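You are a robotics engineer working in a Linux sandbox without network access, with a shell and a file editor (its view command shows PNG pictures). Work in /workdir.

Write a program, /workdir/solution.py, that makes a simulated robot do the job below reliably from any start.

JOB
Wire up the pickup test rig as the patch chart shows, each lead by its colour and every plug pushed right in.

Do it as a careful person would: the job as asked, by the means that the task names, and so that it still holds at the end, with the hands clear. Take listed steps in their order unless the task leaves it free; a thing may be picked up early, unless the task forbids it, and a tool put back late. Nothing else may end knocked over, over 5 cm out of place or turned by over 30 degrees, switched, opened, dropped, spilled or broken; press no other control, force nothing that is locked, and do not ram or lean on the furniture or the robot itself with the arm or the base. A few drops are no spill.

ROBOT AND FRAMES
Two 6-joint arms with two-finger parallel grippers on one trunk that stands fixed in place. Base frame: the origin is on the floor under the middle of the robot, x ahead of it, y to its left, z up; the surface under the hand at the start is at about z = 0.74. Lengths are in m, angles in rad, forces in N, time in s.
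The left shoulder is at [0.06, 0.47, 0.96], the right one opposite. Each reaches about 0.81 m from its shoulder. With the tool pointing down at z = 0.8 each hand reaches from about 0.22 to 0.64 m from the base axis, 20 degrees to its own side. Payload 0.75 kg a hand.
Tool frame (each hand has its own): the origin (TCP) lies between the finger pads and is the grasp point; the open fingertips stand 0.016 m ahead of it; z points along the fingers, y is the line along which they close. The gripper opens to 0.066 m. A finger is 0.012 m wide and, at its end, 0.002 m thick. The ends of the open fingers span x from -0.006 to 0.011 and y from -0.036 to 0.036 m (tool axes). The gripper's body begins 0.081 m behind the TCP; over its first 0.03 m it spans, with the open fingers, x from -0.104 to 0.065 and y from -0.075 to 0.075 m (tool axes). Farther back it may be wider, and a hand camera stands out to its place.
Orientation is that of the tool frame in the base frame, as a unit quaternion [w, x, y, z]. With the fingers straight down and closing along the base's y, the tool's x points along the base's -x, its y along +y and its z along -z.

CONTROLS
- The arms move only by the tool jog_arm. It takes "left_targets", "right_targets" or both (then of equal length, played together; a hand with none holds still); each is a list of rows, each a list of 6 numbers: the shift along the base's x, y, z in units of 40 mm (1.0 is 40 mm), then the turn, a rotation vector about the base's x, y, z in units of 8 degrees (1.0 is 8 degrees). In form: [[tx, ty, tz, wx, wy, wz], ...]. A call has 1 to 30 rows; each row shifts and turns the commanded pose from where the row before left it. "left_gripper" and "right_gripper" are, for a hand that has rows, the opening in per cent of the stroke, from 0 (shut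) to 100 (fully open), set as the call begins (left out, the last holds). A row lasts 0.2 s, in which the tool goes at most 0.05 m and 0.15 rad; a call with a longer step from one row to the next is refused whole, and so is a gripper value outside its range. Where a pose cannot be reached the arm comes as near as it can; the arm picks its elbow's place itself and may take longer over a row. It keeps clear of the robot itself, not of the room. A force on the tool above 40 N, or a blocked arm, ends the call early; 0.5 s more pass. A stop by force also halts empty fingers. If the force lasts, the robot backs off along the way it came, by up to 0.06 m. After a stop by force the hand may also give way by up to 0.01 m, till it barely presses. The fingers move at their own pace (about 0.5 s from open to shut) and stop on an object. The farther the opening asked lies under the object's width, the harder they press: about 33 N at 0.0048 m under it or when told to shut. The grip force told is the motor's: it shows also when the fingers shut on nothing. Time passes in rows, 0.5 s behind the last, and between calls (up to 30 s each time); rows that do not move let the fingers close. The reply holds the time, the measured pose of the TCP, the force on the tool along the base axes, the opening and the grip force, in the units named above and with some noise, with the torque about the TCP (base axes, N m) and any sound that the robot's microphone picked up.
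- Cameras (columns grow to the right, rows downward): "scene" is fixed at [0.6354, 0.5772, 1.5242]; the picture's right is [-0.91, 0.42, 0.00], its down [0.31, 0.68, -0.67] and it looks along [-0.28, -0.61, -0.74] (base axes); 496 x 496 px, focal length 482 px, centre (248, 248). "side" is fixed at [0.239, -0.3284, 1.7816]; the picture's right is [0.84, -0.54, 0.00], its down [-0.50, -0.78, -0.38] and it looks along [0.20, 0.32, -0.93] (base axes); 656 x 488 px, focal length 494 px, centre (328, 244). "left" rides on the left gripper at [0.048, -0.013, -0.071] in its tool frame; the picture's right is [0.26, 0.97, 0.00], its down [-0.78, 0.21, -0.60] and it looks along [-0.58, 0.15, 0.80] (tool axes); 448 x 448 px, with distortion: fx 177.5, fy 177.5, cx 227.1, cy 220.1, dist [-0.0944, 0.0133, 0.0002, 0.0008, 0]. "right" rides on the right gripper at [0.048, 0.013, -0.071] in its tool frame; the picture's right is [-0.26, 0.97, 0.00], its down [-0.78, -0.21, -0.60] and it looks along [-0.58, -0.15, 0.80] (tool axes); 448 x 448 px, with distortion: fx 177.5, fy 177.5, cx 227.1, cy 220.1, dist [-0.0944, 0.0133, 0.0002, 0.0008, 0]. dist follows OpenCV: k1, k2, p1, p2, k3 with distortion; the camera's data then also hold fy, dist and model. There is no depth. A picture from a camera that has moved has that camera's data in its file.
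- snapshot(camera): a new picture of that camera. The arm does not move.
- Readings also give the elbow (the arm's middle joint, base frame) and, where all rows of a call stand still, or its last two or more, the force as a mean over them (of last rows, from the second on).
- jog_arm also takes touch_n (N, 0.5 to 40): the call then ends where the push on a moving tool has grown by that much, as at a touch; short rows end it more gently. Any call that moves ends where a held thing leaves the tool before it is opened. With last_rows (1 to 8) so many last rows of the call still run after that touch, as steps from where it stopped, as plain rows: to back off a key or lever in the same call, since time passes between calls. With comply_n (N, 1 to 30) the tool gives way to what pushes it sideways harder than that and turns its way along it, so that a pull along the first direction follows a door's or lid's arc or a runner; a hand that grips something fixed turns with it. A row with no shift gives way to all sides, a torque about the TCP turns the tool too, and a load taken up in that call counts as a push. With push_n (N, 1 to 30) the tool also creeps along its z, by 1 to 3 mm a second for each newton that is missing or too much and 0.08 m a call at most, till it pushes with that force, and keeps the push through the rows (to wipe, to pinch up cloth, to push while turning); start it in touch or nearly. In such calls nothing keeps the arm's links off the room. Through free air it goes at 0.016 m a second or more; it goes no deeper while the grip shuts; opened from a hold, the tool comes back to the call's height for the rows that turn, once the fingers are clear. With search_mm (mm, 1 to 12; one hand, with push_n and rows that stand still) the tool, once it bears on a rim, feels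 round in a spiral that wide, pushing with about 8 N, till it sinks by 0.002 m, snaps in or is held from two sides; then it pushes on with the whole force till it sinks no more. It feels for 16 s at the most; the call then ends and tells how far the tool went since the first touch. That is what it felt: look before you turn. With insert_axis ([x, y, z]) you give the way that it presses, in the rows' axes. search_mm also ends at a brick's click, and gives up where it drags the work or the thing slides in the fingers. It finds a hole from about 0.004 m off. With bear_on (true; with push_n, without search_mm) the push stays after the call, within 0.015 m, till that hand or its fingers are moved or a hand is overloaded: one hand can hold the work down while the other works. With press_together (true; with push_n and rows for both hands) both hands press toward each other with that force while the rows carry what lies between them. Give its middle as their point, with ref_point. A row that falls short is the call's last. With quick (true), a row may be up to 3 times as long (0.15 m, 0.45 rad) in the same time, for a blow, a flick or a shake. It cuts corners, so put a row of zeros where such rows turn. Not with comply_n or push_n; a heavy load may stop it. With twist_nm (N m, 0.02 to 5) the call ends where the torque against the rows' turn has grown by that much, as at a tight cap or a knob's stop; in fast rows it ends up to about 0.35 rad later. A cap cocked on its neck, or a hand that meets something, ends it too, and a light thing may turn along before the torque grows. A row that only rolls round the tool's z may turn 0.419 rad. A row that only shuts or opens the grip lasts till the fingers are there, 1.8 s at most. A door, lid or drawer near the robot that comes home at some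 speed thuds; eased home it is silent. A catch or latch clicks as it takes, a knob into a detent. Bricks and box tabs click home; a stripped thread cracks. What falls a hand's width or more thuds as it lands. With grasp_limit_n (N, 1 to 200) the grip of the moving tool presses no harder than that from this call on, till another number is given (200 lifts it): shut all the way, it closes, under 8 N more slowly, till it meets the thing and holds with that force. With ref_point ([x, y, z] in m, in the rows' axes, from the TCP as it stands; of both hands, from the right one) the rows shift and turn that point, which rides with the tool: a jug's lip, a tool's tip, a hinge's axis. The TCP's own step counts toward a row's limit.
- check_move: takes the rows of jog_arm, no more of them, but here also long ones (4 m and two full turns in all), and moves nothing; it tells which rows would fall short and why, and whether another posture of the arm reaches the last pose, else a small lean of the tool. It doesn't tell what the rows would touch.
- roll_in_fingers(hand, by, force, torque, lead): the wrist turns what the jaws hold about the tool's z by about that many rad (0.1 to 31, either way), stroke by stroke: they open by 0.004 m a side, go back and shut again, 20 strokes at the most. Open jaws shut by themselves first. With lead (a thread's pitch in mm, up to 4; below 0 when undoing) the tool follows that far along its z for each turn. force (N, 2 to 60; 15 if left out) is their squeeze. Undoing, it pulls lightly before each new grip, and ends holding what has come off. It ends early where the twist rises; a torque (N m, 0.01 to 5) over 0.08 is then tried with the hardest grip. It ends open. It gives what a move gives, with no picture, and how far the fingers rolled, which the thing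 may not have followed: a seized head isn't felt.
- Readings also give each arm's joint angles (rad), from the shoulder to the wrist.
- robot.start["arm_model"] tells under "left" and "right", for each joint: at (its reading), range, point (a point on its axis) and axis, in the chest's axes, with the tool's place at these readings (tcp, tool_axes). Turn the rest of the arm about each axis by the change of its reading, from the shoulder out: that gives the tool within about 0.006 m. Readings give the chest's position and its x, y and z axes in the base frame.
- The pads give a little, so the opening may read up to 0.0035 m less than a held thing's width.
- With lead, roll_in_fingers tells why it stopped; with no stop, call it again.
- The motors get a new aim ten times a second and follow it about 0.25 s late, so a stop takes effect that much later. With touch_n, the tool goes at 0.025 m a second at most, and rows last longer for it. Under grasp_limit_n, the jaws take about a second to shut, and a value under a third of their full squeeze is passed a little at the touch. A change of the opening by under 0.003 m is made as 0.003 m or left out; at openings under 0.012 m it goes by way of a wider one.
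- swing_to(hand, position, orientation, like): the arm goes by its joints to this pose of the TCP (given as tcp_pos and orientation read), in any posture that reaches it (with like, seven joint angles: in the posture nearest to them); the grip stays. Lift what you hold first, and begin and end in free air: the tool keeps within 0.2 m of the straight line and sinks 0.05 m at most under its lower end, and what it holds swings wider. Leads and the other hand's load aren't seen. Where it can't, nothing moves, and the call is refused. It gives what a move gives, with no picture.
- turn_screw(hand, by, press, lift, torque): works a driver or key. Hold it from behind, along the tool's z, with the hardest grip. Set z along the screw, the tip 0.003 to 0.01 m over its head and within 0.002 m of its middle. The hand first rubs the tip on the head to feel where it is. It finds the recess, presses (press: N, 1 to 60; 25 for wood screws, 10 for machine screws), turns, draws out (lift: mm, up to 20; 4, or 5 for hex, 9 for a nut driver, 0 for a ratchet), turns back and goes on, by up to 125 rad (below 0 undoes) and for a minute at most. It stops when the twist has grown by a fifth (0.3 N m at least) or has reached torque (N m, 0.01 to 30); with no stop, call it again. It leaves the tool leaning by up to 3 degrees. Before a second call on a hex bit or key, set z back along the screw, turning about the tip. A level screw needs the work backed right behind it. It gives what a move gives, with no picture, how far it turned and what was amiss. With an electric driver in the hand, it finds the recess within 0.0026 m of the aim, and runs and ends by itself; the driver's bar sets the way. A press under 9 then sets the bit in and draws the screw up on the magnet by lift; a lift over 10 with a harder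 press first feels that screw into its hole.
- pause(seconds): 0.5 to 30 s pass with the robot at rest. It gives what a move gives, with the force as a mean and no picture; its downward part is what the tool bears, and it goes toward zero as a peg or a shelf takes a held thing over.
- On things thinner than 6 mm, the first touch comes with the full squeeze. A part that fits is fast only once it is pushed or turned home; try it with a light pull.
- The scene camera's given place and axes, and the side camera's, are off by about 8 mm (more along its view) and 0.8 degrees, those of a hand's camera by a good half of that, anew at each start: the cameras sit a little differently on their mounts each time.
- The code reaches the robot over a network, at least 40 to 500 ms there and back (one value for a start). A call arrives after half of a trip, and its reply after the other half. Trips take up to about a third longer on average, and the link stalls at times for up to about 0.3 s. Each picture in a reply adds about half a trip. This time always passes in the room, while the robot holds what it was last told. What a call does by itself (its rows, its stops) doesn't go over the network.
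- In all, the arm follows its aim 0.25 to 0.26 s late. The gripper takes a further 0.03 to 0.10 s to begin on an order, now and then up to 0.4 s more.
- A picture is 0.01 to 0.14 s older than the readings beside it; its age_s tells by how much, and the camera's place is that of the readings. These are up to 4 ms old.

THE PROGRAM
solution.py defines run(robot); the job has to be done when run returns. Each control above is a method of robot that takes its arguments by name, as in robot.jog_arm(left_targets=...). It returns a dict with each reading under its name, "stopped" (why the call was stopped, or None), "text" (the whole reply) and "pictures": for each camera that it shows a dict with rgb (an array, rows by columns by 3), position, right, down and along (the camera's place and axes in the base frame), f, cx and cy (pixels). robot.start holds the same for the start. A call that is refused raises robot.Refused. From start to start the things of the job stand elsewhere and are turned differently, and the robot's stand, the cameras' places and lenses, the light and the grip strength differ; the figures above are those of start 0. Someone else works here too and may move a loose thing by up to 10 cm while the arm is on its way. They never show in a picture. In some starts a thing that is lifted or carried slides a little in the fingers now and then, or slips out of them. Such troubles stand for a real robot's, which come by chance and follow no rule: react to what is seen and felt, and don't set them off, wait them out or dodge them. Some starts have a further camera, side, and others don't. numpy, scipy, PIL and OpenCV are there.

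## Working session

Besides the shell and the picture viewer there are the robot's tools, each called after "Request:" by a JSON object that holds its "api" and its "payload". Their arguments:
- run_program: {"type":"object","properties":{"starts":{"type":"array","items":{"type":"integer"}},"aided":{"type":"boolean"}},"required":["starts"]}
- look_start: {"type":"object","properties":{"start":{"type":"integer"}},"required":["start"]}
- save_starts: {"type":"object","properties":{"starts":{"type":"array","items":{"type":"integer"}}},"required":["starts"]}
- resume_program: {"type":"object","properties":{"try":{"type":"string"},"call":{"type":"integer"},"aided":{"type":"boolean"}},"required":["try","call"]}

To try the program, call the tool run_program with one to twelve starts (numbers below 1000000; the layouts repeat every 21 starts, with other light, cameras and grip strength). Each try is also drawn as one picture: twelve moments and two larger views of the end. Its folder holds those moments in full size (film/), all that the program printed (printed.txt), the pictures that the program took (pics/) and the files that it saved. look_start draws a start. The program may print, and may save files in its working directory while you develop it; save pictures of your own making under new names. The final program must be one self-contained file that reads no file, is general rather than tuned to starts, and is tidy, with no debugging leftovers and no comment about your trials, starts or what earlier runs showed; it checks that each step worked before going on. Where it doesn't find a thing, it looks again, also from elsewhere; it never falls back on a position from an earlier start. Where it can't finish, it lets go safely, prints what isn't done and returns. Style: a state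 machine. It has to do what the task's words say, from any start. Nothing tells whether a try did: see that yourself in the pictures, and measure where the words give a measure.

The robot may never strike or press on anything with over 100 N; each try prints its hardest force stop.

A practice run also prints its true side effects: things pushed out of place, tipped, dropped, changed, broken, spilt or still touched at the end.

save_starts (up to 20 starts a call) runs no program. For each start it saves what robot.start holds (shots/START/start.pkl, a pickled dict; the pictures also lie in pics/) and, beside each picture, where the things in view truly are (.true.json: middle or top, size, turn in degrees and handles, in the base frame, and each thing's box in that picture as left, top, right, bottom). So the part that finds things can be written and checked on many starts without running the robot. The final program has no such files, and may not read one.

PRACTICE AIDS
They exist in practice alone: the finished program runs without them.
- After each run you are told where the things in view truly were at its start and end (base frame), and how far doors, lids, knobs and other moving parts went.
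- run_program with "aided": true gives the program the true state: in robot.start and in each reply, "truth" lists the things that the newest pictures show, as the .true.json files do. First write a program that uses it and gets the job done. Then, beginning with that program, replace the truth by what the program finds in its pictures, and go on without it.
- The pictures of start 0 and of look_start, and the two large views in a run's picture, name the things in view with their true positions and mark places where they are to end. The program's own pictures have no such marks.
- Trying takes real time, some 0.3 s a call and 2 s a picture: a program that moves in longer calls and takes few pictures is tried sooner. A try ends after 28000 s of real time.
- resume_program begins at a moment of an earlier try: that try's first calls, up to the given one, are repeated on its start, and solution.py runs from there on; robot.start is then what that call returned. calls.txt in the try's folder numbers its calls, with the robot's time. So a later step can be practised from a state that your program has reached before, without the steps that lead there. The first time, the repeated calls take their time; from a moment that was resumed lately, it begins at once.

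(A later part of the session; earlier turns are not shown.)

```bash
cd /workdir && cat src/h_job.py src/dev.py
```

```text
# ---------------------------------------------------------------- the job

TABLE_HEIGHT = 0.74
CALIBRATION_POSES = ((-0.07, -0.05, 0.11, 0, 0), (-0.08, 0.03, 0.09, 0, 35), (-0.05, 0, 0.09, 75, 35), (-0.04, -0.1, 0.09, -25, 30),
                     (-0.05, -0.08, 0.1, 110, 5), (-0.05, -0.1, 0.1, -70, 0), (-0.05, -0.02, 0.08, 40, 15))
CHART_POSES = ((-0.04, 0, 0.15, 0, 72), (-0.04, -0.08, 0.15, 15, 72), (-0.08, 0.05, 0.18, -10, 68), (-0.04, -0.12, 0.17, -5, 75),
               (-0.04, 0.08, 0.17, 15, 75), (0.02, 0, 0.17, 0, 70))
SURVEY_SPOTS = ((-0.05, 0.31), (-0.05, -0.31), (0.13, 0.32), (0.13, -0.32), (-0.17, 0.1), (-0.17, -0.1),
                (0, 0.1), (0, -0.1), (-0.15, 0.42), (-0.15, -0.42), (0.05, 0.48), (0.05, -0.48))
MOST_ATTEMPTS, MOST_SETBACKS = 12, 60


class Job:
    """The state machine: each state is a method that returns the next state."""

    def __init__(self, robot):
        self.link = Link(robot)
        self.arms = [Arm(self.link, "left"), Arm(self.link, "right")]
        self.calibration = Calibration(self.arms, TABLE_HEIGHT)
        self.room = Room(TABLE_HEIGHT)
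        self.generator = np.random.default_rng(0)
        self.arm, self.parked, self.setbacks = self.arms[1], set(), 0
        self.wiring, self.seated, self.last_seen, self.attempts = {}, {}, {}, Counter()
        self.colour = self.socket = self.planner = None
        self.views = self.plugs = self.plug = self.grasp = self.rest = None
        self.held = self.axes = self.tip = self.insertion = self.landing = None

    def run(self, state):
        while state:
            trace(self, state)
            try:
                state = state()
            except (Setback, self.link.robot.Refused) as setback:
                say('SETBACK', self.colour, setback)
                self.setbacks += 1
                state = self.recover if self.setbacks < MOST_SETBACKS else None

    # ---- helpers

    def noise(self):
        """Noise for the plans' costs that grows with each attempt, so that a failed way is not simply repeated."""
        return min(0.3 * (self.attempts[self.socket] - 1), 1.0) * self.generator.random()

    def travel(self, goal, opening=None, step=0.035, allowed=None):
        arm = self.arm
        width = max(arm.reading("gripper_width"), (opening or 0) / 100 * STROKE)
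        cargo = [(*self.held.at(along), 0.003) for along in (0.01, PIN_TIP - 0.003)] if self.held else ()
        path = self.room.route(arm, arm.joints, goal, width, step, cargo, allowed)
        if path is None:
            raise Setback("found no free way for the hand")
        arm.follow(path, opening=opening, still=1)

    def park(self):
        arm = self.arm
        if arm not in self.parked:
            self.travel(arm.inverse(np.array([0.3, -0.42 * arm.side, 1.03]), leaning(0, 0)), step=0.045)
            self.parked.add(arm)

    def use(self, arm):
        if arm is not self.arm:
            self.park()
        self.arm = arm
        self.parked.discard(arm)

    def look(self, tag=''):
        camera = self.arm.look()
        if self.calibration.follow_rig(camera):
            say('RIG MOVED', self.calibration.rig, self.room.origin, self.room.yaw)
            self.room.update(self.calibration.rig, self.seated)
        keep(camera, f'{self.colour}_{tag}', fingers=camera.fingers, room=self.room, pose=self.arm.pose)
        return View(camera, self.room)

    def look_at(self, target, distances, tag='', arms=None, **wishes):
        """A view of target by the hand that suits it, or None."""
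        for arm in arms or sorted(self.arms, key=lambda arm: norm(target - arm.shoulder) - 0.12 * (arm is self.arm)):
            q = self.room.viewpoint(arm, target, distances, **wishes)
            if q is not None:
                self.use(arm)
                self.travel(q, opening=100)
                return self.look(tag)
        return None

    def look_across(self, plug, sight, arm, distances, tag=''):
        """A view of a plug that tells how far along the line of sight it is, or None."""
        def slant_cost(slant):
            return 5 * max(0.7 - abs(np.cross(slant, sight) @ plug.direction), 0) + 0.5 * (1 - slant[2])

        return self.look_at(plug.middle, distances, tag, [arm], slant_cost=slant_cost)

    def free_plugs(self, view, colour):
        """The plugs of a lead that a view seems to show outside the sockets, likeliest first."""
        plugs = []
        for plug in sorted((lying_plug(view, colour, point) for point in view.blobs(colour)[:5]), key=lambda plug: -plug.score):
            if plug.score > 0.5 and all(norm(plug.middle - other.middle) > 0.01 for other in plugs):
                plugs.append(plug)
        return plugs

    def is_seated(self, plug):
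        return plug.dip > 1 and any(norm(plug.middle - self.room.socket(name) - 0.012 * UP) < 0.012 for name in self.seated)

    def check_grip(self):
        if self.arm.reading("gripper_width") < 0.008:
            raise Setback("the plug slipped out of the fingers")

    def lift(self):
        arm = self.arm
        place, axes = arm.pose
        for shift in (0.035 * UP, 0.03 * UP - 0.02 * axes[:, 2], 0.015 * UP):
            path = arm.line(arm.joints, place + shift, step=0.012)
            if path:
                arm.follow(path)
                return

    def withdraw(self):
        """Draws the open fingers back from the plug that they have let go."""
        arm = self.arm
        place, axes = arm.pose
        for shift in (0.012 * UP - 0.045 * axes[:, 2], -0.035 * axes[:, 2], 0.03 * UP - 0.02 * axes[:, 2], 0.04 * UP):
            path = arm.line(arm.joints, place + shift, step=0.012)
            if path:
                arm.follow(path, still=1)
                return

    def stops_at(self, points, goal):
        """Joints that bring the held plug to these points, one after the other, on its way to the joints of goal."""
        arm, stops = self.arm, [goal]
        here, axes = arm.joints, arm.forward(goal)[1]
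        for point in points[::-1]:
            turns = [rot_z(k * np.pi / 12) @ each for k in range(24) for each in (axes, arm.pose[1])]
            for nearer in (0, 0.03, 0.06, 0.1):
                spot = point + nearer * unit(arm.shoulder - point)
                poses = [arm.inverse(spot - turned @ self.held.middle, turned) for turned in turns]
                poses = [q for q in poses if arm.slack(q) > 0.1 and self.room.clearance(arm, q, 0.012) > 0.012]
                if poses:
                    stops.insert(0, min(poses, key=lambda q: norm(q - stops[0]) ** 2 + 0.3 * norm(q - here) ** 2))
                    break
        return stops[:-1]

    def bring(self, goal, root=None, reach=CORD_REACH):
        """Carries the held plug to the joints of goal, never farther from root than its cord reaches."""
        arm = self.arm

        def span(q):
            return norm(self.held.out_of_frame(*arm.forward(q)).at(PLUG_TAIL) - root)

        limit = None if root is None else max(reach, span(arm.joints) + 0.005, span(goal) + 0.005)
        self.travel(goal, step=0.025, allowed=limit and (lambda q: span(q) < limit))
        self.last_seen[self.colour] = arm.locate(self.held.middle)
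        self.check_grip()

    def fly(self, spot, goal):
        """Lifts the held lead clear of everything, and lets its hanging plug down at spot."""
        arm, room = self.arm, self.room
        over = spot - HANG_AHEAD * unit(arm.forward(goal)[1][:, 2] * (1, 1, 0))
        heights = room.table + HANG_DROP + np.array([0.17, 0.15, -0.012])
        for q in self.stops_at([np.r_[point[:2], z] for point, z in zip((arm.pose[0], over, over), heights)], goal):
            self.bring(q)
        shot(self.link, 'scene', '_way')

    # ---- states

    def start(self):
        for arm in self.arms:
            self.arm = arm
            self.park()
        return self.calibrate

    def calibrate(self):
        for arm in self.arms:
            self.use(arm)
            for x, y in ((0.43, 0.03), (0.4, 0.1), (0.43, -0.05), (0.48, 0.05)):
                if not self.calibration.count(arm):
                    self.calibrate_at(np.array([x, y - 0.13 * (arm.side > 0), 0.91]), 10, 10)
            for x, y, z, yaw, tilt in CALIBRATION_POSES:
                if 0 < self.calibration.count(arm) < 9:
                    self.calibrate_at(self.room.to_base((x, arm.side * y + 0.06 * (arm.side < 0), z)), yaw, tilt)
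            if self.calibration.count(arm) < 4:
                raise Setback("did not see the rig")
        say('cal', self.calibration.rig, [(self.calibration.count(a), a.offsets, a.mount_error) for a in self.arms])
        return self.read_chart

    def calibrate_at(self, place, yaw, tilt):
        arm = self.arm
        q = arm.inverse(place, leaning(arm.side * rad(yaw), rad(tilt)))
        if arm.slack(q) > 0.05:
            self.travel(q)
            if self.calibration.add(arm, arm.look()):
                self.room.update(self.calibration.rig, self.seated)

    def read_chart(self):
        room = self.room
        for arm, (x, y, z, yaw, tilt) in product(self.arms[::-1], CHART_POSES):
            q = arm.inverse(room.origin + (x, y, z), leaning(rad(yaw), rad(tilt)))
            if arm.slack(q) > 0.05 and room.clearance(arm, q, STROKE) > 0.015:
                self.use(arm)
                self.travel(q)
                chart = read_wiring(self.look('chart'), room.table)
                say('chart', chart)
                if chart:
                    self.wiring, place, axes = chart
                    room.hard.put("chart", place - axes @ (0.008, 0, 0.02), axes, (0.155, 0.215, 0.025))
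                    return self.survey
        raise Setback("could not read the chart")

    def survey(self):
        scores = Counter()
        for x, y in sorted(SURVEY_SPOTS[:4], key=lambda spot: spot[1]):
            view = self.look_at(self.room.to_base((x, y, -RIG_HEIGHT)), (0.24,), 'survey')
            for colour in self.wiring if view else ():
                for plug in self.free_plugs(view, colour)[:1]:
                    score = plug.score - norm(plug.middle - view.camera.place)
                    if score > scores[colour]:
                        scores[colour], self.last_seen[colour] = score, plug.middle
        say('survey', self.last_seen, {k: round(float(v), 2) for k, v in scores.items()})
        return self.choose

    def choose(self):
        """Takes the back row before the front row that would be in its way, and works from left to right."""
        for colour in sorted(self.wiring, key=lambda colour: max(SOCKETS[name] for name in self.wiring[colour]), reverse=True):
            ends = sorted(self.wiring[colour], key=SOCKETS.get, reverse=True)
            free = [name for name in ends if name not in self.seated]
            if free and self.attempts[free[0]] < MOST_ATTEMPTS:
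                self.colour, self.socket = colour, free[0]
                self.attempts[self.socket] += 1
                anchor = next((name for name in ends if name in self.seated), None)
                self.planner = Planner(self.room, self.arms, self.socket, anchor, self.noise)
                return self.find
        return self.finish

    def find(self):
        room, colour, anchor = self.room, self.colour, self.planner.anchor
        spots = [room.to_base((x, y, -RIG_HEIGHT)) for x, y in SURVEY_SPOTS]
        if anchor:
            spots = [room.socket(anchor) + room.axes @ (x, y, 0) for x, y in product((-0.12, 0.04), (0, -0.13, 0.13))]
        if colour in self.last_seen:
            spots = [self.last_seen[colour]] + sorted(spots, key=lambda spot: norm(spot - self.last_seen[colour]))
        for number, spot in enumerate(spots):
            wide = self.look_at(np.r_[spot[:2], room.level(spot) + 0.01], (0.17, 0.23) if number == 0 else (0.23,), 'wide')
            guesses = self.free_plugs(wide, colour) if wide else []
            say('guesses', [show(self, g) for g in guesses])
            self.views, self.plugs = [wide], [plug for plug in guesses if plug.score > 0.88]
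            if self.plugs and not anchor and self.attempts[self.socket] == 1:
                return self.plan
            for guess in guesses[:2]:
                close = self.look_across(guess, unit(wide.camera.place - guess.middle), wide.camera.arm, (0.14, 0.18, 0.22), 'close')
                if close:
                    self.views = [wide, close]
                    near = [plug for plug in self.free_plugs(close, colour) if norm(plug.middle - guess.middle) < 0.1]
                    plugs = [spatial_plug(self.views, colour, plug.middle, room.table) for plug in near[:3]]
                    self.plugs = [plug.sharpened(self.views, colour) for plug in plugs if plug.score > 0.72 and not self.is_seated(plug)]
                    say('plugs', [show(self, p) for p in plugs], [show(self, p) for p in self.plugs])
                    if self.plugs:
                        return self.plan
        raise Setback("did not find the plug")

    def plan(self):
        """Takes the best way of getting the plug into its socket, by way of a resting place if need be."""
        plugs, view = self.plugs, self.views[-1]
        ways = [way for plug in plugs for way in self.planner.direct_ways(plug, view)]
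        detour = 2.5 + min((cost for _, cost in self.planner.direct_grasps), default=0)
        if all(way[0] > detour for way in ways):
            ways += [(cost + detour, *rest) for cost, *rest in self.planner.indirect_ways(plugs, view)]
        if not ways:
            raise Setback("found no way to take the plug")
        cost, self.grasp, self.plug, self.rest = min(ways, key=lambda way: way[0] + 0.15 * (way[1].arm is not self.arm))
        self.last_seen[self.colour] = self.plug.middle
        say('plan', len(ways), round(cost, 2), show(self, self.plug), self.grasp.arm.name, 'tilt', round(np.degrees(self.grasp.tilt)), 'z', self.grasp.pose(self.plug)[1][:, 2], 'rest', self.rest and show(self, self.rest))
        return self.measure

    def measure(self):
        """Fixes the plug's pose from the side and from just before the grasp."""
        grasp, plug, colour, arm = self.grasp, self.plug, self.colour, self.grasp.arm
        before = grasp.joints(self.room, plug)[1]
        sight = unit(arm.camera_pose(before)[0] - plug.middle)

        def suits(view):
            offset = view.camera.place - plug.middle
            return view.camera.arm is arm and norm(offset) < 0.19 and abs(np.cross(unit(offset), sight) @ plug.direction) > 0.5

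        views = [view for view in self.views if suits(view)]
        if not views:
            view = self.look_across(plug, sight, arm, (0.125, 0.15, 0.18), 'side')
            views = [view] if view else self.views
        self.use(arm)
        self.travel(before, opening=70)
        views = views + [self.look('before')]
        rough = plug.refined(views, colour, (0.004, 0.004, 0.003, 0.1, 0.1), 9)
        self.plug = rough.sharpened(views, colour).sharpened(views, colour)
        say('measure', show(self, rough), show(self, self.plug), 'shift', np.round((self.plug.middle - plug.middle) @ plug.axes * 1000, 1), 'base', [round(abs(np.cross(unit(v.camera.place - plug.middle), sight) @ plug.direction), 2) for v in views[:-1]])
        if rough.score < 0.7 or self.is_seated(rough) or not grasp.joints(self.room, self.plug, -0.003):
            raise Setback("the plug is not where it was")
        return self.pick

    def pick(self):
        arm, grasp, plug = self.arm, self.grasp, self.plug
        axes = grasp.pose(plug)[1]
        goal = plug.at(GRIP_ALONG)
        arm.follow([], still=1, opening=PICK_OPENING)
        approach = Approach(arm, axes, grasp.point, -0.018 * axes[:, 2])
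        approach.line_up(goal, 0.35, lambda miss: (abs(miss @ plug.axes) < (0.002, 0.002, 0.001)).all())
        miss = approach.glide(goal, (0.23, 0.11, 0))
        width = arm.grip(0)
        say('width', width, arm.reading('grasp_force'), 'passes', approach.passes, 'miss', np.round(miss @ plug.axes * 1000, 1))
        if not 0.008 < width < 0.02:
            raise Setback("the fingers missed the plug")
        held = plug.in_frame(*arm.pose)
        self.held = Plug(held.middle * (1, 0, 1), unit(held.direction * (1, 0, 1)), across=held.axes[:, 1])
        if not self.rest:
            seen = self.held.out_of_frame(*arm.pose).refined([self.look('shut')], self.colour, (0.002, 0.0005, 0, 0, 0)).in_frame(*arm.pose)
            shift = (seen.middle - self.held.middle) @ self.held.axes
            say('held', np.round(self.held.middle * 1000, 1), round(np.degrees(np.arctan2(*self.held.direction[::-2])), 1), round(seen.score, 2), 'shift', np.round(shift * 1000, 1))
            if width > 0.0125 or seen.score < 0.6 or abs((seen.middle - grasp.held.middle) @ seen.direction) > 0.005:
                raise Setback("the plug lies badly in the fingers")
            self.held.middle += shift[0] * self.held.direction
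        self.lift()
        self.check_grip()
        return self.lay_down if self.rest else self.carry

    def lay_down(self):
        arm, room = self.arm, self.room
        place, axes = self.grasp.pose(self.rest)
        above = self.grasp.joints(room, self.rest)[1]
        if not self.planner.anchor:
            self.fly(self.rest.at(-0.1), above)
        self.bring(above, self.planner.cord_root)
        arm.move(place + 0.003 * UP, axes, 0.006)
        self.held = None
        arm.grip(PICK_OPENING)
        self.last_seen[self.colour] = self.rest.middle
        self.withdraw()
        return self.choose

    def carry(self):
        arm, room = self.arm, self.room
        way = self.planner.insertion(arm, self.held)
        if way is None:
            raise Setback("found no way into the socket")
        self.axes, self.tip = way[1], self.held.at(PIN_TIP) + arm.pin_error
        hover = arm.inverse(room.socket(self.socket) + HOVER * UP - self.axes @ self.tip, self.axes)
        say('way', round(way[0], 2), 'yaw', round(np.degrees(np.arctan2(self.axes[1, 2], self.axes[0, 2]) - room.yaw)), np.round(hover, 2))
        if self.planner.anchor:
            self.bring(hover, self.planner.cord_root)
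        else:
            other = next(name for name in self.wiring[self.colour] if name != self.socket)
            places = Planner(room.with_plug(self.socket, self.colour), self.arms, other, self.socket, self.noise).resting_places()
            self.landing = places[0].at(PIN_TIP) if places else room.to_base((-0.15, SOCKETS[self.socket][1], -RIG_HEIGHT))
            self.fly(self.landing, hover)
            self.bring(hover, self.landing, CORD_REACH + 0.04)
        return self.aim

    def aim(self):
        """Finds the socket in the hand's own picture."""
        arm, room = self.arm, self.room
        view = self.look('hover')
        camera = view.camera
        expected = self.calibration.on_panel(camera)
        found = track_panel(expected, (), (0.0015, 0.006)) or track_panel(expected, (8, 4), (0.003, 0.006))
        hole = room.socket(self.socket)
        if found:
            hole = camera.place + camera.axes @ found[0].axes.T @ (np.r_[SOCKETS[self.socket], 0] - found[0].place)
            say('camrot', np.round(np.degrees(rotvec(camera.axes @ found[0].axes.T @ room.axes.T)), 2))
        seen = self.held.out_of_frame(*arm.pose).refined([view], self.colour, (0.002, 0.0005, 0, 0, 0)).in_frame(*arm.pose)
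        say('hole', bool(found), np.round((hole - room.socket(self.socket)) * 1000, 1), 'plug', round(seen.score, 2), np.round((seen.middle - self.held.middle) @ self.held.axes * 1000, 1), arm.reading('gripper_width'))
        shot(self.link, 'scene', '_hover')
        self.insertion = Insertion(arm, self.axes, self.tip, hole)
        return self.feel

    def feel(self):
        """Feels for the socket with the pin."""
        while not self.insertion.peck():
            self.check_grip()
        return self.push

    def push(self):
        """Pushes the plug home; where it sticks, takes a fresh grip on it and pushes again."""
        arm, insertion = self.arm, self.insertion
        for fresh in (False, True, True):
            if fresh:
                arm.grip(RELEASE_OPENING)
                goal = insertion.hole + (PIN_TIP - GRIP_ALONG - 0.008) * UP
                Approach(arm, self.axes, insertion.grip, -0.006 * self.axes[:, 2]).line_up(goal, 0, lambda miss: norm(miss) < 0.0012)
                arm.grip(0)
                say('REGRIP', arm.reading('gripper_width'))
            self.check_grip()
            if insertion.push():
                return self.release
            if insertion.depth < 0.006:
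                break
        raise Setback("the plug did not go in")

    def release(self):
        arm, room = self.arm, self.room
        self.seated[self.socket], self.held = self.colour, None
        self.last_seen[self.colour] = self.landing
        room.update(self.calibration.rig, self.seated)
        say('SEATED', self.socket, 'attempt', self.attempts[self.socket])
        arm.grip(RELEASE_OPENING)
        self.withdraw()
        shot(self.link, 'scene')
        return self.choose

    def recover(self):
        """Frees the hand after a setback, and lays down what it still holds."""
        arm, held = self.arm, self.held
        if held and 0.003 < arm.reading("gripper_width") < 0.02 and self.attempts[self.socket] < MOST_ATTEMPTS:
            self.attempts[self.socket] += 1
            self.lift()
            rest = self.planner.rest_for(self.grasp, self.planner.resting_places())
            if rest:
                self.rest = rest[1]
                return self.lay_down
        self.held = None
        arm.grip(PICK_OPENING)
        self.withdraw()
        return self.choose if self.wiring else self.calibrate

    def finish(self):
        self.park()
        missing = [name for name in SOCKETS if name not in self.seated]
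        if missing:
            print("Not done: no plug is seated in " + ", ".join(missing) + ".")
        return None

# ---- development harness
import pickle as _pk, os as _os, time as _tm
np.set_printoptions(precision=4,suppress=True,linewidth=200)
def say(*a):
    with open('log.txt','a') as f: print(f'[{Rec.n}]',*a,file=f)
class Rec:
    n=0
    def __init__(s,robot): s._r=robot; s.start=robot.start; s.Refused=robot.Refused
    def __getattr__(s,name):
        def f(**k):
            if _tm.time()-_t0>LIMIT: say('REAL TIME LIMIT'); raise SystemExit
            r=getattr(s._r,name)(**k); Rec.n+=1
            with open('calls.pkl','ab') as o: _pk.dump((Rec.n,name,k,{a:b for a,b in r.items() if a!='pictures'}),o)
            return r
        return f
def checkpoint(obj,link,tag=''):
    r=link.robot; link.robot=None
    _os.makedirs('ck',exist_ok=True); _pk.dump(obj,open(f'ck/{Rec.n}.pkl','wb')); link.robot=r; say('checkpoint',tag)
def keep(cam,tag,**extra):
    extra['armname']=cam.arm.name
    _os.makedirs('views',exist_ok=True)
    _pk.dump(dict(picture=cam.picture,place=cam.place,axes=cam.axes,**extra),open(f'views/{Rec.n:04d}_{tag}.pkl','wb'))
    cv2.imwrite(f'views/{Rec.n:04d}_{tag}.png',cam.rgb[...,::-1])
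import sys as _sys, types as _ty
_m=_ty.ModuleType('sol'); _sys.modules['sol']=_m
def _register():
    for k,v in list(globals().items()):
        if isinstance(v,type) and v.__module__==__name__: v.__module__='sol'; setattr(_m,k,v)
def restore(robot,path):
    _register()
    obj=_pk.load(open(path,'rb')); link=obj[0]; link.robot=Rec(robot); Rec.n=int(_os.path.basename(path)[:-4]); return obj
def shot(link,c,tag=''):
    cv2.imwrite(f'views/{Rec.n+1:04d}_{c}{tag}.png',link.call('snapshot',camera=c)['pictures'][c]['rgb'][...,::-1])
def show(job,p):
    return f'<{np.round(job.room.to_panel(p.middle)*1000,1)} yaw {np.degrees(wrap(p.yaw-job.room.yaw)):.0f} dip {np.degrees(p.dip):.1f} s {p.score:.2f}>'
LIMIT=600
STOP=lambda job,state:False
def trace(job,state):
    global JOB; JOB=job
    say('==',state.__name__,job.colour,job.socket,job.arm.name,'t',job.link.reading['clock'],'real',round(_tm.time()-_t0),'cpu',round(_tm.process_time()),_tm.strftime('%H:%M:%S'))
    if state.__name__ in ('read_chart','survey','choose','carry','aim','lay_down','finish'):
        _register();l=job.link;r=l.robot;l.robot=None;l.reading.pop('pictures',None);v=job.views;job.views=None
        _os.makedirs('ck',exist_ok=True);_pk.dump((l,job,state.__name__),open(f'ck/{Rec.n}.pkl','wb'));l.robot=r;job.views=v
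    if STOP(job,state): raise SystemExit
_t0=_tm.time()
def begin(robot,ck=None):
    _register()
    try:
        if ck:
            l,job,state=restore(robot,'/workdir/runs/'+ck);job.run(getattr(job,state))
        else:
            job=Job(Rec(robot));job.run(job.start)
    except SystemExit: pass
    except Exception:
        import traceback;say(traceback.format_exc())

def DIAG(arm): return ''
def diag(arm):
    cam=arm.look();f=track_panel(JOB.calibration.on_panel(cam),(),(0.002,0.01))
    if not f: return 'lost'
    T=cam.axes@f[0].axes.T;ins=JOB.insertion
    hole=cam.place+T@(np.r_[SOCKETS[JOB.socket],0]-f[0].place)
    return f'dhole {np.round((hole-ins.hole)@ins.frame*1000,1)} drot {np.round(np.degrees(rotvec(T@JOB.room.axes.T))@ins.frame,1)}'
```

```bash
cd /workdir && cat src/d_room.py src/e_leads.py
```

```text
# ---------------------------------------------------------------- the room

class Boxes:
    """Named boxes, each given by its middle, its axes and its half sizes."""

    def __init__(self):
        self.boxes = {}

    def put(self, name, middle, axes, half):
        self.boxes[name] = np.asarray(middle, float), axes, np.asarray(half, float)

    def distance(self, points, without=()):
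        """How far each point is from the nearest box; below zero inside one."""
        boxes = [box for name, box in self.boxes.items() if name not in without]
        if not boxes:
            return np.ones(len(points))
        middles, axes, halves = (np.array(column) for column in zip(*boxes))
        beyond = abs((points - middles[:, None]) @ axes) - halves[:, None]
        return (norm(np.maximum(beyond, 0), axis=-1) + np.minimum(beyond.max(-1), 0)).min(0)

    def corners(self, name):
        middle, axes, half = self.boxes[name]
        return middle + (np.array(list(product((-1, 1), repeat=3))) * half) @ axes.T


class Room:
    """What the hands have to keep clear of: hard things, and the space where plugged-in cords stand."""

    def __init__(self, table):
        self.hard, self.soft = Boxes(), Boxes()
        self.hard.put("stand", (-0.2, 0, 0.79), np.eye(3), (0.375, 0.7, 0.05))
        self.update(np.array([0.5, -0.07, table + RIG_HEIGHT, 0.0]), {})

    def update(self, rig, seated):
        """Places the rig and the plugs that stand in it."""
        self.origin, self.axes, self.yaw, self.table = rig[:3], rot_z(rig[3]), rig[3], rig[2] - RIG_HEIGHT
        self.seated = seated
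        self.hard.put("table", (0.6, 0, self.table - 0.1), np.eye(3), (1, 1, 0.1))
        self.hard.put("rig", self.to_base((0, 0, -RIG_HEIGHT / 2)), self.axes, (*RIG_HALF, RIG_HEIGHT / 2))
        self.hard.put("pickups", self.to_base((0.07, 0, 0.009)), self.axes, (0.022, 0.185, 0.009))
        for number, place in enumerate(TRIMMERS):
            self.hard.put(f"trimmer {number}", self.to_base((*place, 0.003)), self.axes, (0.005, 0.005, 0.003))
        for name in SOCKETS:
            self.hard.boxes.pop(name, None)
            self.soft.boxes.pop(name, None)
            if name in seated:
                self.hard.put(name, self.socket(name) + 0.02 * UP, self.axes, (0.006, 0.006, 0.02))
                self.soft.put(name, self.socket(name) + 0.06 * UP, self.axes, (0.03, 0.03, 0.06))

    def with_plug(self, socket, colour):
        """The room as it will be with one more plug in."""
        room = deepcopy(self)
        room.update(np.r_[self.origin, self.yaw], {**self.seated, socket: colour})
        return room

    def to_base(self, point):
        return self.origin + np.asarray(point) @ self.axes.T

    def to_panel(self, point):
        return (point - self.origin) @ self.axes

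    def socket(self, name):
        return self.to_base((*SOCKETS[name], 0))

    def level(self, point):
        """The height of the surface under a point."""
        return self.table + RIG_HEIGHT * (abs(self.to_panel(point)[..., :2]) < RIG_HALF).all(-1)

    def clearance(self, arm, q, width, without=(), cargo=()):
        centres, radii = arm.spheres(q, width, cargo)
        return (self.hard.distance(centres, without) - radii).min()

    def intrusion(self, arm, q, width, without=()):
        """How deep the hand is among the cords, summed over its spheres."""
        centres, radii = arm.spheres(q, width)
        return np.maximum(radii - self.soft.distance(centres, without), 0).sum()

    def in_sight(self, eye, target):
        return self.hard.distance(np.linspace(eye, target, 30)[:-2], SOCKETS).min() > 0

    def route(self, arm, start, goal, width, step, cargo=(), allowed=None):
        """The best of some paths that rise, cross over and come down again, or None."""
        p0, p1 = arm.forward(start)[0], arm.forward(goal)[0]
        least = min(self.clearance(arm, q, width, (), cargo) for q in (start, goal))
        routes = []
        for rise in (None, 0.0, 0.025, 0.05, 0.09, 0.14, 0.2):
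            stops = [start, goal]
            if rise is not None:
                height = max(p0[2], p1[2]) + rise
                stops[1:1] = [arm.placed(q, np.r_[p[:2], height]) for q, p in ((start, p0), (goal, p1))]
            if any(arm.slack(q) < -0.05 for q in stops[1:-1]):
                continue
            path = [q for a, b in zip(stops, stops[1:]) if abs(a - b).max() > 1e-3 for q in arm.blend(a, b, step)] or [goal]
            if allowed and not all(allowed(q) for q in path):
                continue
            if min(self.clearance(arm, q, width, (), cargo) for q in path) >= min(least - 0.002, 0.012):
                intrusion = sum(self.intrusion(arm, q, width) for q in path)
                routes.append((len(path) + 40 * intrusion, path))
                if intrusion == 0:
                    break
        return min(routes, key=lambda route: route[0])[1] if routes else None

    def viewpoint(self, arm, target, distances, slant_cost=None):
        """Joints from which the hand's camera has a free view of target, or None.

        slant_cost rates the direction from target to the camera.
        """
        here, poses = arm.joints, []
        slants = [UP] + [unit(UP + lean * heading(k * np.pi / 4)) for lean in (0.3, 0.6, 1.0) for k in range(8)]
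        for distance, slant in product(distances, slants):
            eye = target + distance * slant
            cost = 8 * distance + (slant_cost(slant) if slant_cost else 2 * (1 - slant[2]))
            if not self.in_sight(eye, target):
                continue
            for k in range(12):
                across = unit(np.cross(slant, heading(k * np.pi / 6)))
                axes = np.c_[np.cross(across, -slant), across, -slant] @ rot_y(0.2)
                q = arm.inverse(eye - axes @ arm.mount[0], axes)
                if arm.slack(q) > 0.15:
                    poses.append((cost + 0.25 * norm(q - here), q))
        best_cost, best = np.inf, None
        for cost, q in sorted(poses, key=lambda pose: pose[0]):
            if cost > best_cost:
                break
            if self.clearance(arm, q, STROKE) > 0.02 and norm(arm.forward(q)[0] - target) > 0.05:
                cost += 10 * self.intrusion(arm, q, STROKE)
                if cost < best_cost:
                    best_cost, best = cost, q
        return best
# ---------------------------------------------------------------- the leads
# Along a plug, from the middle of its barrel toward the pin.

PIN_TIP, PLUG_TAIL, PLUG_RADIUS, PIN_LENGTH = 0.026, -0.022, 0.006, 0.014
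PLUG_PARTS = ((-0.012, 0.012, PLUG_RADIUS), (-0.017, -0.012, 0.0036), (-0.023, -0.017, 0.003))
PIN = (0.012, PIN_TIP - 0.002, 0.0016)
HUES = {"red": (2, 0.3), "yellow": (49, 0.26), "green": (132, 0.23), "blue": (-136, 0.26), "purple": (-84, 0.16)}


def outline_mask(camera, points, grow=0):
    mask = np.zeros(camera.rgb.shape[:2], np.uint8)
    points = points[(points - camera.place) @ camera.axes[:, 2] > 0.01]
    if len(points) > 2:
        hull = cv2.convexHull(camera.project(points).clip(-2000, 2000).round().astype(np.int32))
        cv2.fillConvexPoly(mask, hull, 1)
    return cv2.dilate(mask, np.ones((2 * grow + 1,) * 2, np.uint8)) > 0


def box_mask(eye, rays, middle, axes, half):
    """Which of the rays from eye meet a box."""
    near, far = 0, np.inf
    for axis, size in zip(axes.T, half):
        pace = 1 / (rays @ axis + 1e-12)
        centre, reach = (middle - eye) @ axis * pace, size * abs(pace)
        near, far = np.maximum(near, centre - reach), np.minimum(far, centre + reach)
    return near < far


class View:
    """A hand's picture, balanced on the grey table, with a map of each lead's colour."""

    def __init__(self, camera, room):
        self.camera, self.maps = camera, {}
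        self.height = camera.place[2] - room.table
        rays = camera.all_rays()
        ground = camera.on_level_rays(rays, room.table)
        x, y, _ = room.to_panel(camera.on_level_rays(rays, room.origin[2])).astype(np.float32).transpose(2, 0, 1)
        self.printed = cv2.remap(PRINT_MARGIN, 239.5 - 1000 * y, 149.5 - 1000 * x, cv2.INTER_NEAREST) > 0
        self.fingers = outline_mask(camera, camera.fingers[0], 1) | outline_mask(camera, camera.fingers[1], 1)
        self.room, self.seated = room, dict(room.seated)
        self.boxes = {name: box_mask(camera.place, rays, middle, axes, half + 0.003 * (name != "rig"))
                      for name, (middle, axes, half) in room.hard.boxes.items() if name != "table"}
        self.hidden = self.region("pickups", "chart", "stand", "trimmer")
        self.panel = self.region("rig")
        self.on_table = (rays[..., 2] < -0.2) & (abs(ground[..., :2] - (0.55, -0.05)) < (0.33, 0.6)).all(-1)
        rgb = cv2.GaussianBlur(camera.rgb.astype(np.float32), (0, 0), 0.7)
        grey = self.on_table & ~(self.hidden | self.panel | self.fingers)
        grey = rgb[grey if grey.sum() > 500 else ~self.fingers]
        self.grey = float(np.median(grey))
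        self.rgb = rgb / np.median((grey + 1) / (grey + 1).mean(1, keepdims=True), 0)
        share = self.rgb / (self.rgb.sum(-1, keepdims=True) + 0.15 * self.grey)
        chroma = share @ np.array([1, -0.5 + 0.866j, -0.5 - 0.866j])
        self.hue, self.saturation = np.angle(chroma), abs(chroma)

    def region(self, *names):
        """The pixels of the room's boxes whose names begin so."""
        return np.any([mask for name, mask in self.boxes.items() if name.startswith(names)] + [self.fingers & False], 0)

    def decoys(self, colour):
        """The pixels where something other than a loose plug has this colour."""
        seated = self.region(*(name for name in self.seated if self.seated[name] == colour))
        if colour == "white":
            return seated | self.hidden | self.printed
        return seated | self.region(*{"blue": ["trimmer"], "yellow": ["pickups"]}.get(colour, ()))

    def lightness(self):
        """The logarithm of how much lighter each pixel is than the table round it."""
        light = np.log((self.rgb.mean(-1) + 1) / (self.grey + 1)).astype(np.float32)
        table = (light > np.where(self.fingers, -0.35, -0.6)) & (self.saturation < 0.05) & ~self.panel & ~self.hidden
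        size = int(np.clip(0.022 * self.camera.focal[0] / self.height, 15, 45))
        for _ in range(3):
            sums = cv2.blur(cv2.blur(np.dstack([light * table, table]), (size, size)), (size, size))
            above = light - sums[..., 0] / (sums[..., 1] + 0.02)
            table &= above < 0.13
        return above

    def colour_map(self, colour):
        """From 0 to 1, how much each pixel looks like this lead."""
        if colour not in self.maps:
            if colour == "white":
                score = (self.lightness() - 0.06) / 0.28 * np.clip((0.09 - self.saturation) / 0.04, 0, 1)
            else:
                hue, saturation = HUES[colour]
                off = np.degrees(abs(wrap(self.hue - rad(hue))))
                score = (self.saturation / saturation - 0.15) / 0.7 * np.clip((17 - off) / 7, 0, 1)
            self.maps[colour] = (np.clip(score, 0, 1) * ~self.decoys(colour)).astype(np.float32)
        return self.maps[colour]

    def evidence(self, colour):
        """The colour's map, and as a second channel the weight of each pixel: none where something else covers it."""
        if (colour, "weighted") not in self.maps:
            others = sum(self.colour_map(other) for other in HUES if other != colour)
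            weight = np.clip(1 - 2 * others, 0, 1) * ~self.decoys(colour)
            self.maps[colour, "weighted"] = np.dstack([self.colour_map(colour), weight]).astype(np.float32)
        return self.maps[colour, "weighted"]

    def clutter(self, points):
        """How much of the leads' colours there is at these points, from 0 to 1."""
        return float(sum(self.camera.sample(points[None], self.colour_map(colour)) for colour in (*HUES, "white")).mean())

    def blobs(self, colour):
        """Where this colour is as thick as a barrel, as points at the height of a lying plug; thickest first."""
        room, mask = self.room, (self.colour_map(colour) > 0.45) & ~self.region("chart", "stand")
        mask = cv2.morphologyEx(mask.astype(np.uint8), cv2.MORPH_CLOSE, np.ones((3, 3), np.uint8))
        radius = cv2.GaussianBlur(cv2.distanceTransform(mask, cv2.DIST_L2, 5), (0, 0), 1)
        peaks = np.argwhere((radius == cv2.dilate(radius, np.ones((7, 7), np.uint8))) & (radius > 1.5) & (self.on_table | self.panel))
        found = []
        for i, j in peaks:
            point = self.camera.on_level([j, i], room.table + PLUG_RADIUS + RIG_HEIGHT * self.panel[i, j])
            depth = (point - self.camera.place) @ self.camera.axes[:, 2]
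            found.append((radius[i, j] * depth / self.camera.focal[0], point))
        points = []
        for thickness, point in sorted(found, key=lambda blob: -blob[0]):
            if 0.0032 < thickness < 0.02 and all(norm(point - other) > 0.015 for other in points):
                points.append(point)
        return points

    def likeness(self, colour, middles, directions, step):
        """For each of many poses of a plug, how well its outline correlates with the colour's map."""
        sight = middles - self.camera.place
        blur = (0.7 * norm(sight, axis=1) / self.camera.focal[0] + 0.2 * step)[:, None, None]
        sight = unit(sight)
        side = unit(np.cross(sight, directions))
        cosine = (sight * directions).sum(1)[:, None, None]
        sine = np.sqrt(np.maximum(1 - cosine ** 2, 1e-4))
        u = np.arange(-0.011, 0.01101, step)[None, :, None]
        v = np.linspace(-0.0225 * sine - 0.004 * abs(cosine), 0.02 * sine + 0.01 * abs(cosine), int(0.046 / step), axis=2)[..., 0]
        outside = np.min([np.maximum(abs(u) - r, abs(v - (a + b) / 2 * sine) - (b - a) / 2 * sine
                                     - abs(cosine) * np.sqrt(np.maximum(r * r - u * u, 0)))
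                          for a, b, r in PLUG_PARTS + (PIN,) * (colour == "white")], 0)
        model = np.clip(0.5 - outside / (3 * blur), 0, 1).reshape(len(middles), -1)
        depth = np.clip(v / sine, PLUG_TAIL, 0.012) * cosine
        points = middles[:, None, None] + sum(length[..., None] * way[:, None, None] for length, way in
                                              ((u, side), (v, np.cross(side, sight)), (depth, sight)))
        seen, weight = self.camera.sample(points.reshape(len(middles), -1, 3), self.evidence(colour)).transpose(2, 0, 1)
        total = weight.sum(1, keepdims=True) + 1e-6
        seen, model = (a - (a * weight).sum(1, keepdims=True) / total for a in (seen, model))
        spread = ((seen * seen + 0.01) * weight).sum(1) * (model * model * weight).sum(1)
        return (seen * model * weight).sum(1) / np.sqrt(spread + 1e-9) * np.minimum(weight.mean(1) / 0.4, 1)

    def edges(self, colour, plug):
        """Rays to the two straight edges of a plug's barrel, and on which side of it each one is."""
        camera, sight = self.camera, plug.middle - self.camera.place
        side, pixel = unit(np.cross(plug.direction, sight)), norm(sight) / camera.focal[0]
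        signs, along = (a.ravel() for a in np.meshgrid((-1, 1), np.linspace(-0.0095, 0.0095, 14)))
        if colour == "white":
            signal = self.rgb.mean(-1)
        else:
            signal = self.rgb @ np.cos(rad(HUES[colour][0] - np.array([0, 120, 240])))
        steps = np.linspace(-3, 3, 25) * pixel
        radii = np.full(len(signs), PLUG_RADIUS)
        for _ in range(3):
            points = plug.at(along[:, None, None]) + (signs[:, None] * (radii[:, None] + steps))[..., None] * side
            profile = map_coordinates(signal, camera.project(points).T[::-1], order=1).T
            fall = np.maximum(-np.gradient(profile, axis=1), 0)
            weights = fall ** 3 * np.exp(-(steps / (2.5 * pixel)) ** 2) + 1e-9
            radii = radii + (weights * steps).sum(1) / weights.sum(1)
        strength = fall.max(1)
        good = (strength > 0.35 * np.median(strength)) & (abs(radii - PLUG_RADIUS) < 0.0008 + pixel)
        return unit(plug.at(along[:, None]) + (signs * radii)[:, None] * side - camera.place)[good], signs[good]


class Plug:
    """The middle of a plug's barrel, the way that its pin points, and how well the pictures bear that out.

    Its axes point toward the pin, across it as the fingers are to close (level, unless given) and away from the hand.
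    """

    def __init__(self, middle, direction, score=0.0, across=None):
        self.middle, self.direction, self.score = middle, direction, score
        away = unit(np.cross(direction, np.cross(direction, UP) + 1e-9 if across is None else across))
        self.axes = np.c_[direction, np.cross(away, direction), away]

    def rolled(self, angle):
        return Plug(self.middle, self.direction, self.score, self.axes @ (0, np.cos(angle), np.sin(angle)))

    def in_frame(self, origin, axes):
        return Plug((self.middle - origin) @ axes, self.direction @ axes, self.score, self.axes[:, 1] @ axes)

    def out_of_frame(self, origin, axes):
        return self.in_frame(-origin @ axes, axes.T)

    @property
    def yaw(self):
        return np.arctan2(self.direction[1], self.direction[0])

    @property
    def dip(self):
        return -np.arcsin(self.direction[2])

    def at(self, along):
        return self.middle + along * self.direction

    def refined(self, views, colour, spread, rounds=6):
        """The best-fitting pose nearby; spread holds the shifts along the plug's axes, its swing and its dip."""
        random, axes = np.random.default_rng(0), self.axes
        mean, root = np.zeros(5), np.diag(spread)
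        for _ in range(rounds):
            trials = mean + random.standard_normal((80, 5)) @ root
            trials[0] = mean
            middles = self.middle + trials[:, :3] @ axes.T
            directions = unit(self.direction + trials[:, 3:] @ axes[:, 1:].T)
            scores = np.mean([view.likeness(colour, middles, directions, 0.0012) for view in views], 0)
            best = trials[np.argsort(-scores)[:12]]
            root = np.linalg.qr(np.r_[(best - best.mean(0)) / 3, 0.35 * root], "r")
            mean = best.mean(0)
        return Plug(self.middle + axes @ mean[:3], unit(self.direction + axes[:, 1:] @ mean[3:]), scores.max(), axes[:, 1])

    def sharpened(self, views, colour):
        """The same plug with its axis fitted to the edges of its barrel."""
        edges = [(view.camera.place, *view.edges(colour, self)) for view in views]

        def changed(x):
            across = self.axes[:, 1:]
            return Plug(self.middle + across @ x[:2], unit(self.direction + across @ x[2:4]), self.score, self.axes[:, 1])

        def residuals(x):
            plug = changed(x)
            return np.concatenate([unit(np.cross(plug.direction, rays)) @ (eye - plug.middle) - signs * (PLUG_RADIUS + swell)
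                                   for (eye, rays, signs), swell in zip(edges, x[4:])])

        zero = np.zeros(4 + len(views))
        spread = [0.001, 0.001, 0.08, 0.08] + [0.0005] * len(views)
        return changed(robust_fit(residuals, zero, zero, spread, (5e-4, 3e-4, 2e-4, 2e-4))[0])


def best_pose(views, colour, middles, directions):
    middles, directions = (np.array(column) for column in zip(*product(middles, directions)))
    scores = np.mean([view.likeness(colour, middles, directions, 0.0022) for view in views], 0)
    return Plug(middles[scores.argmax()], directions[scores.argmax()], scores.max())


def either_way(plug, *fit):
    """Refines a plug as it is and turned end for end, and returns the better."""
    best = max(plug.refined(*fit), Plug(plug.at(-0.003), -plug.direction).refined(*fit), key=lambda each: each.score)
    return Plug(best.middle, best.direction, best.score)


def lying_plug(view, colour, point):
    """The plug that best fits a blob of one view, taken to lie flat."""
    middles = point + 0.005 * np.array([(0, 0, 0), (1, 0, 0), (-1, 0, 0), (0, 1, 0), (0, -1, 0)])
    plug = best_pose([view], colour, middles, [heading(k * np.pi / 12) for k in range(24)])
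    return either_way(plug, [view], colour, (0.003, 0.002, 0, 0.12, 0), 4)


def spatial_plug(views, colour, point, table):
    """The plug that best fits a blob of the last view in all the views, however it lies or hangs."""
    eye = views[-1].camera.place
    heights = np.arange(table + 0.003, min(table + 0.13, eye[2] - 0.06), 0.003)
    line = eye + (point - eye) * ((heights - eye[2]) / (point[2] - eye[2]))[:, None]
    thick = np.min([view.camera.sample(line[None], cv2.blur(view.colour_map(colour), (7, 7)))[0] for view in views], 0)
    directions = [np.cos(dip) * heading(yaw) - np.sin(dip) * UP for dip in rad([-20, 0, 20, 40, 60, 80])
                  for yaw in np.linspace(0, 2 * np.pi, int(20 * np.cos(dip)) + 2)[1:]]
    plug = best_pose(views, colour, line[np.argsort(-thick)[:8]], directions)
    return either_way(plug, views, colour, (0.003, 0.002, 0.003, 0.15, 0.2), 7)
```

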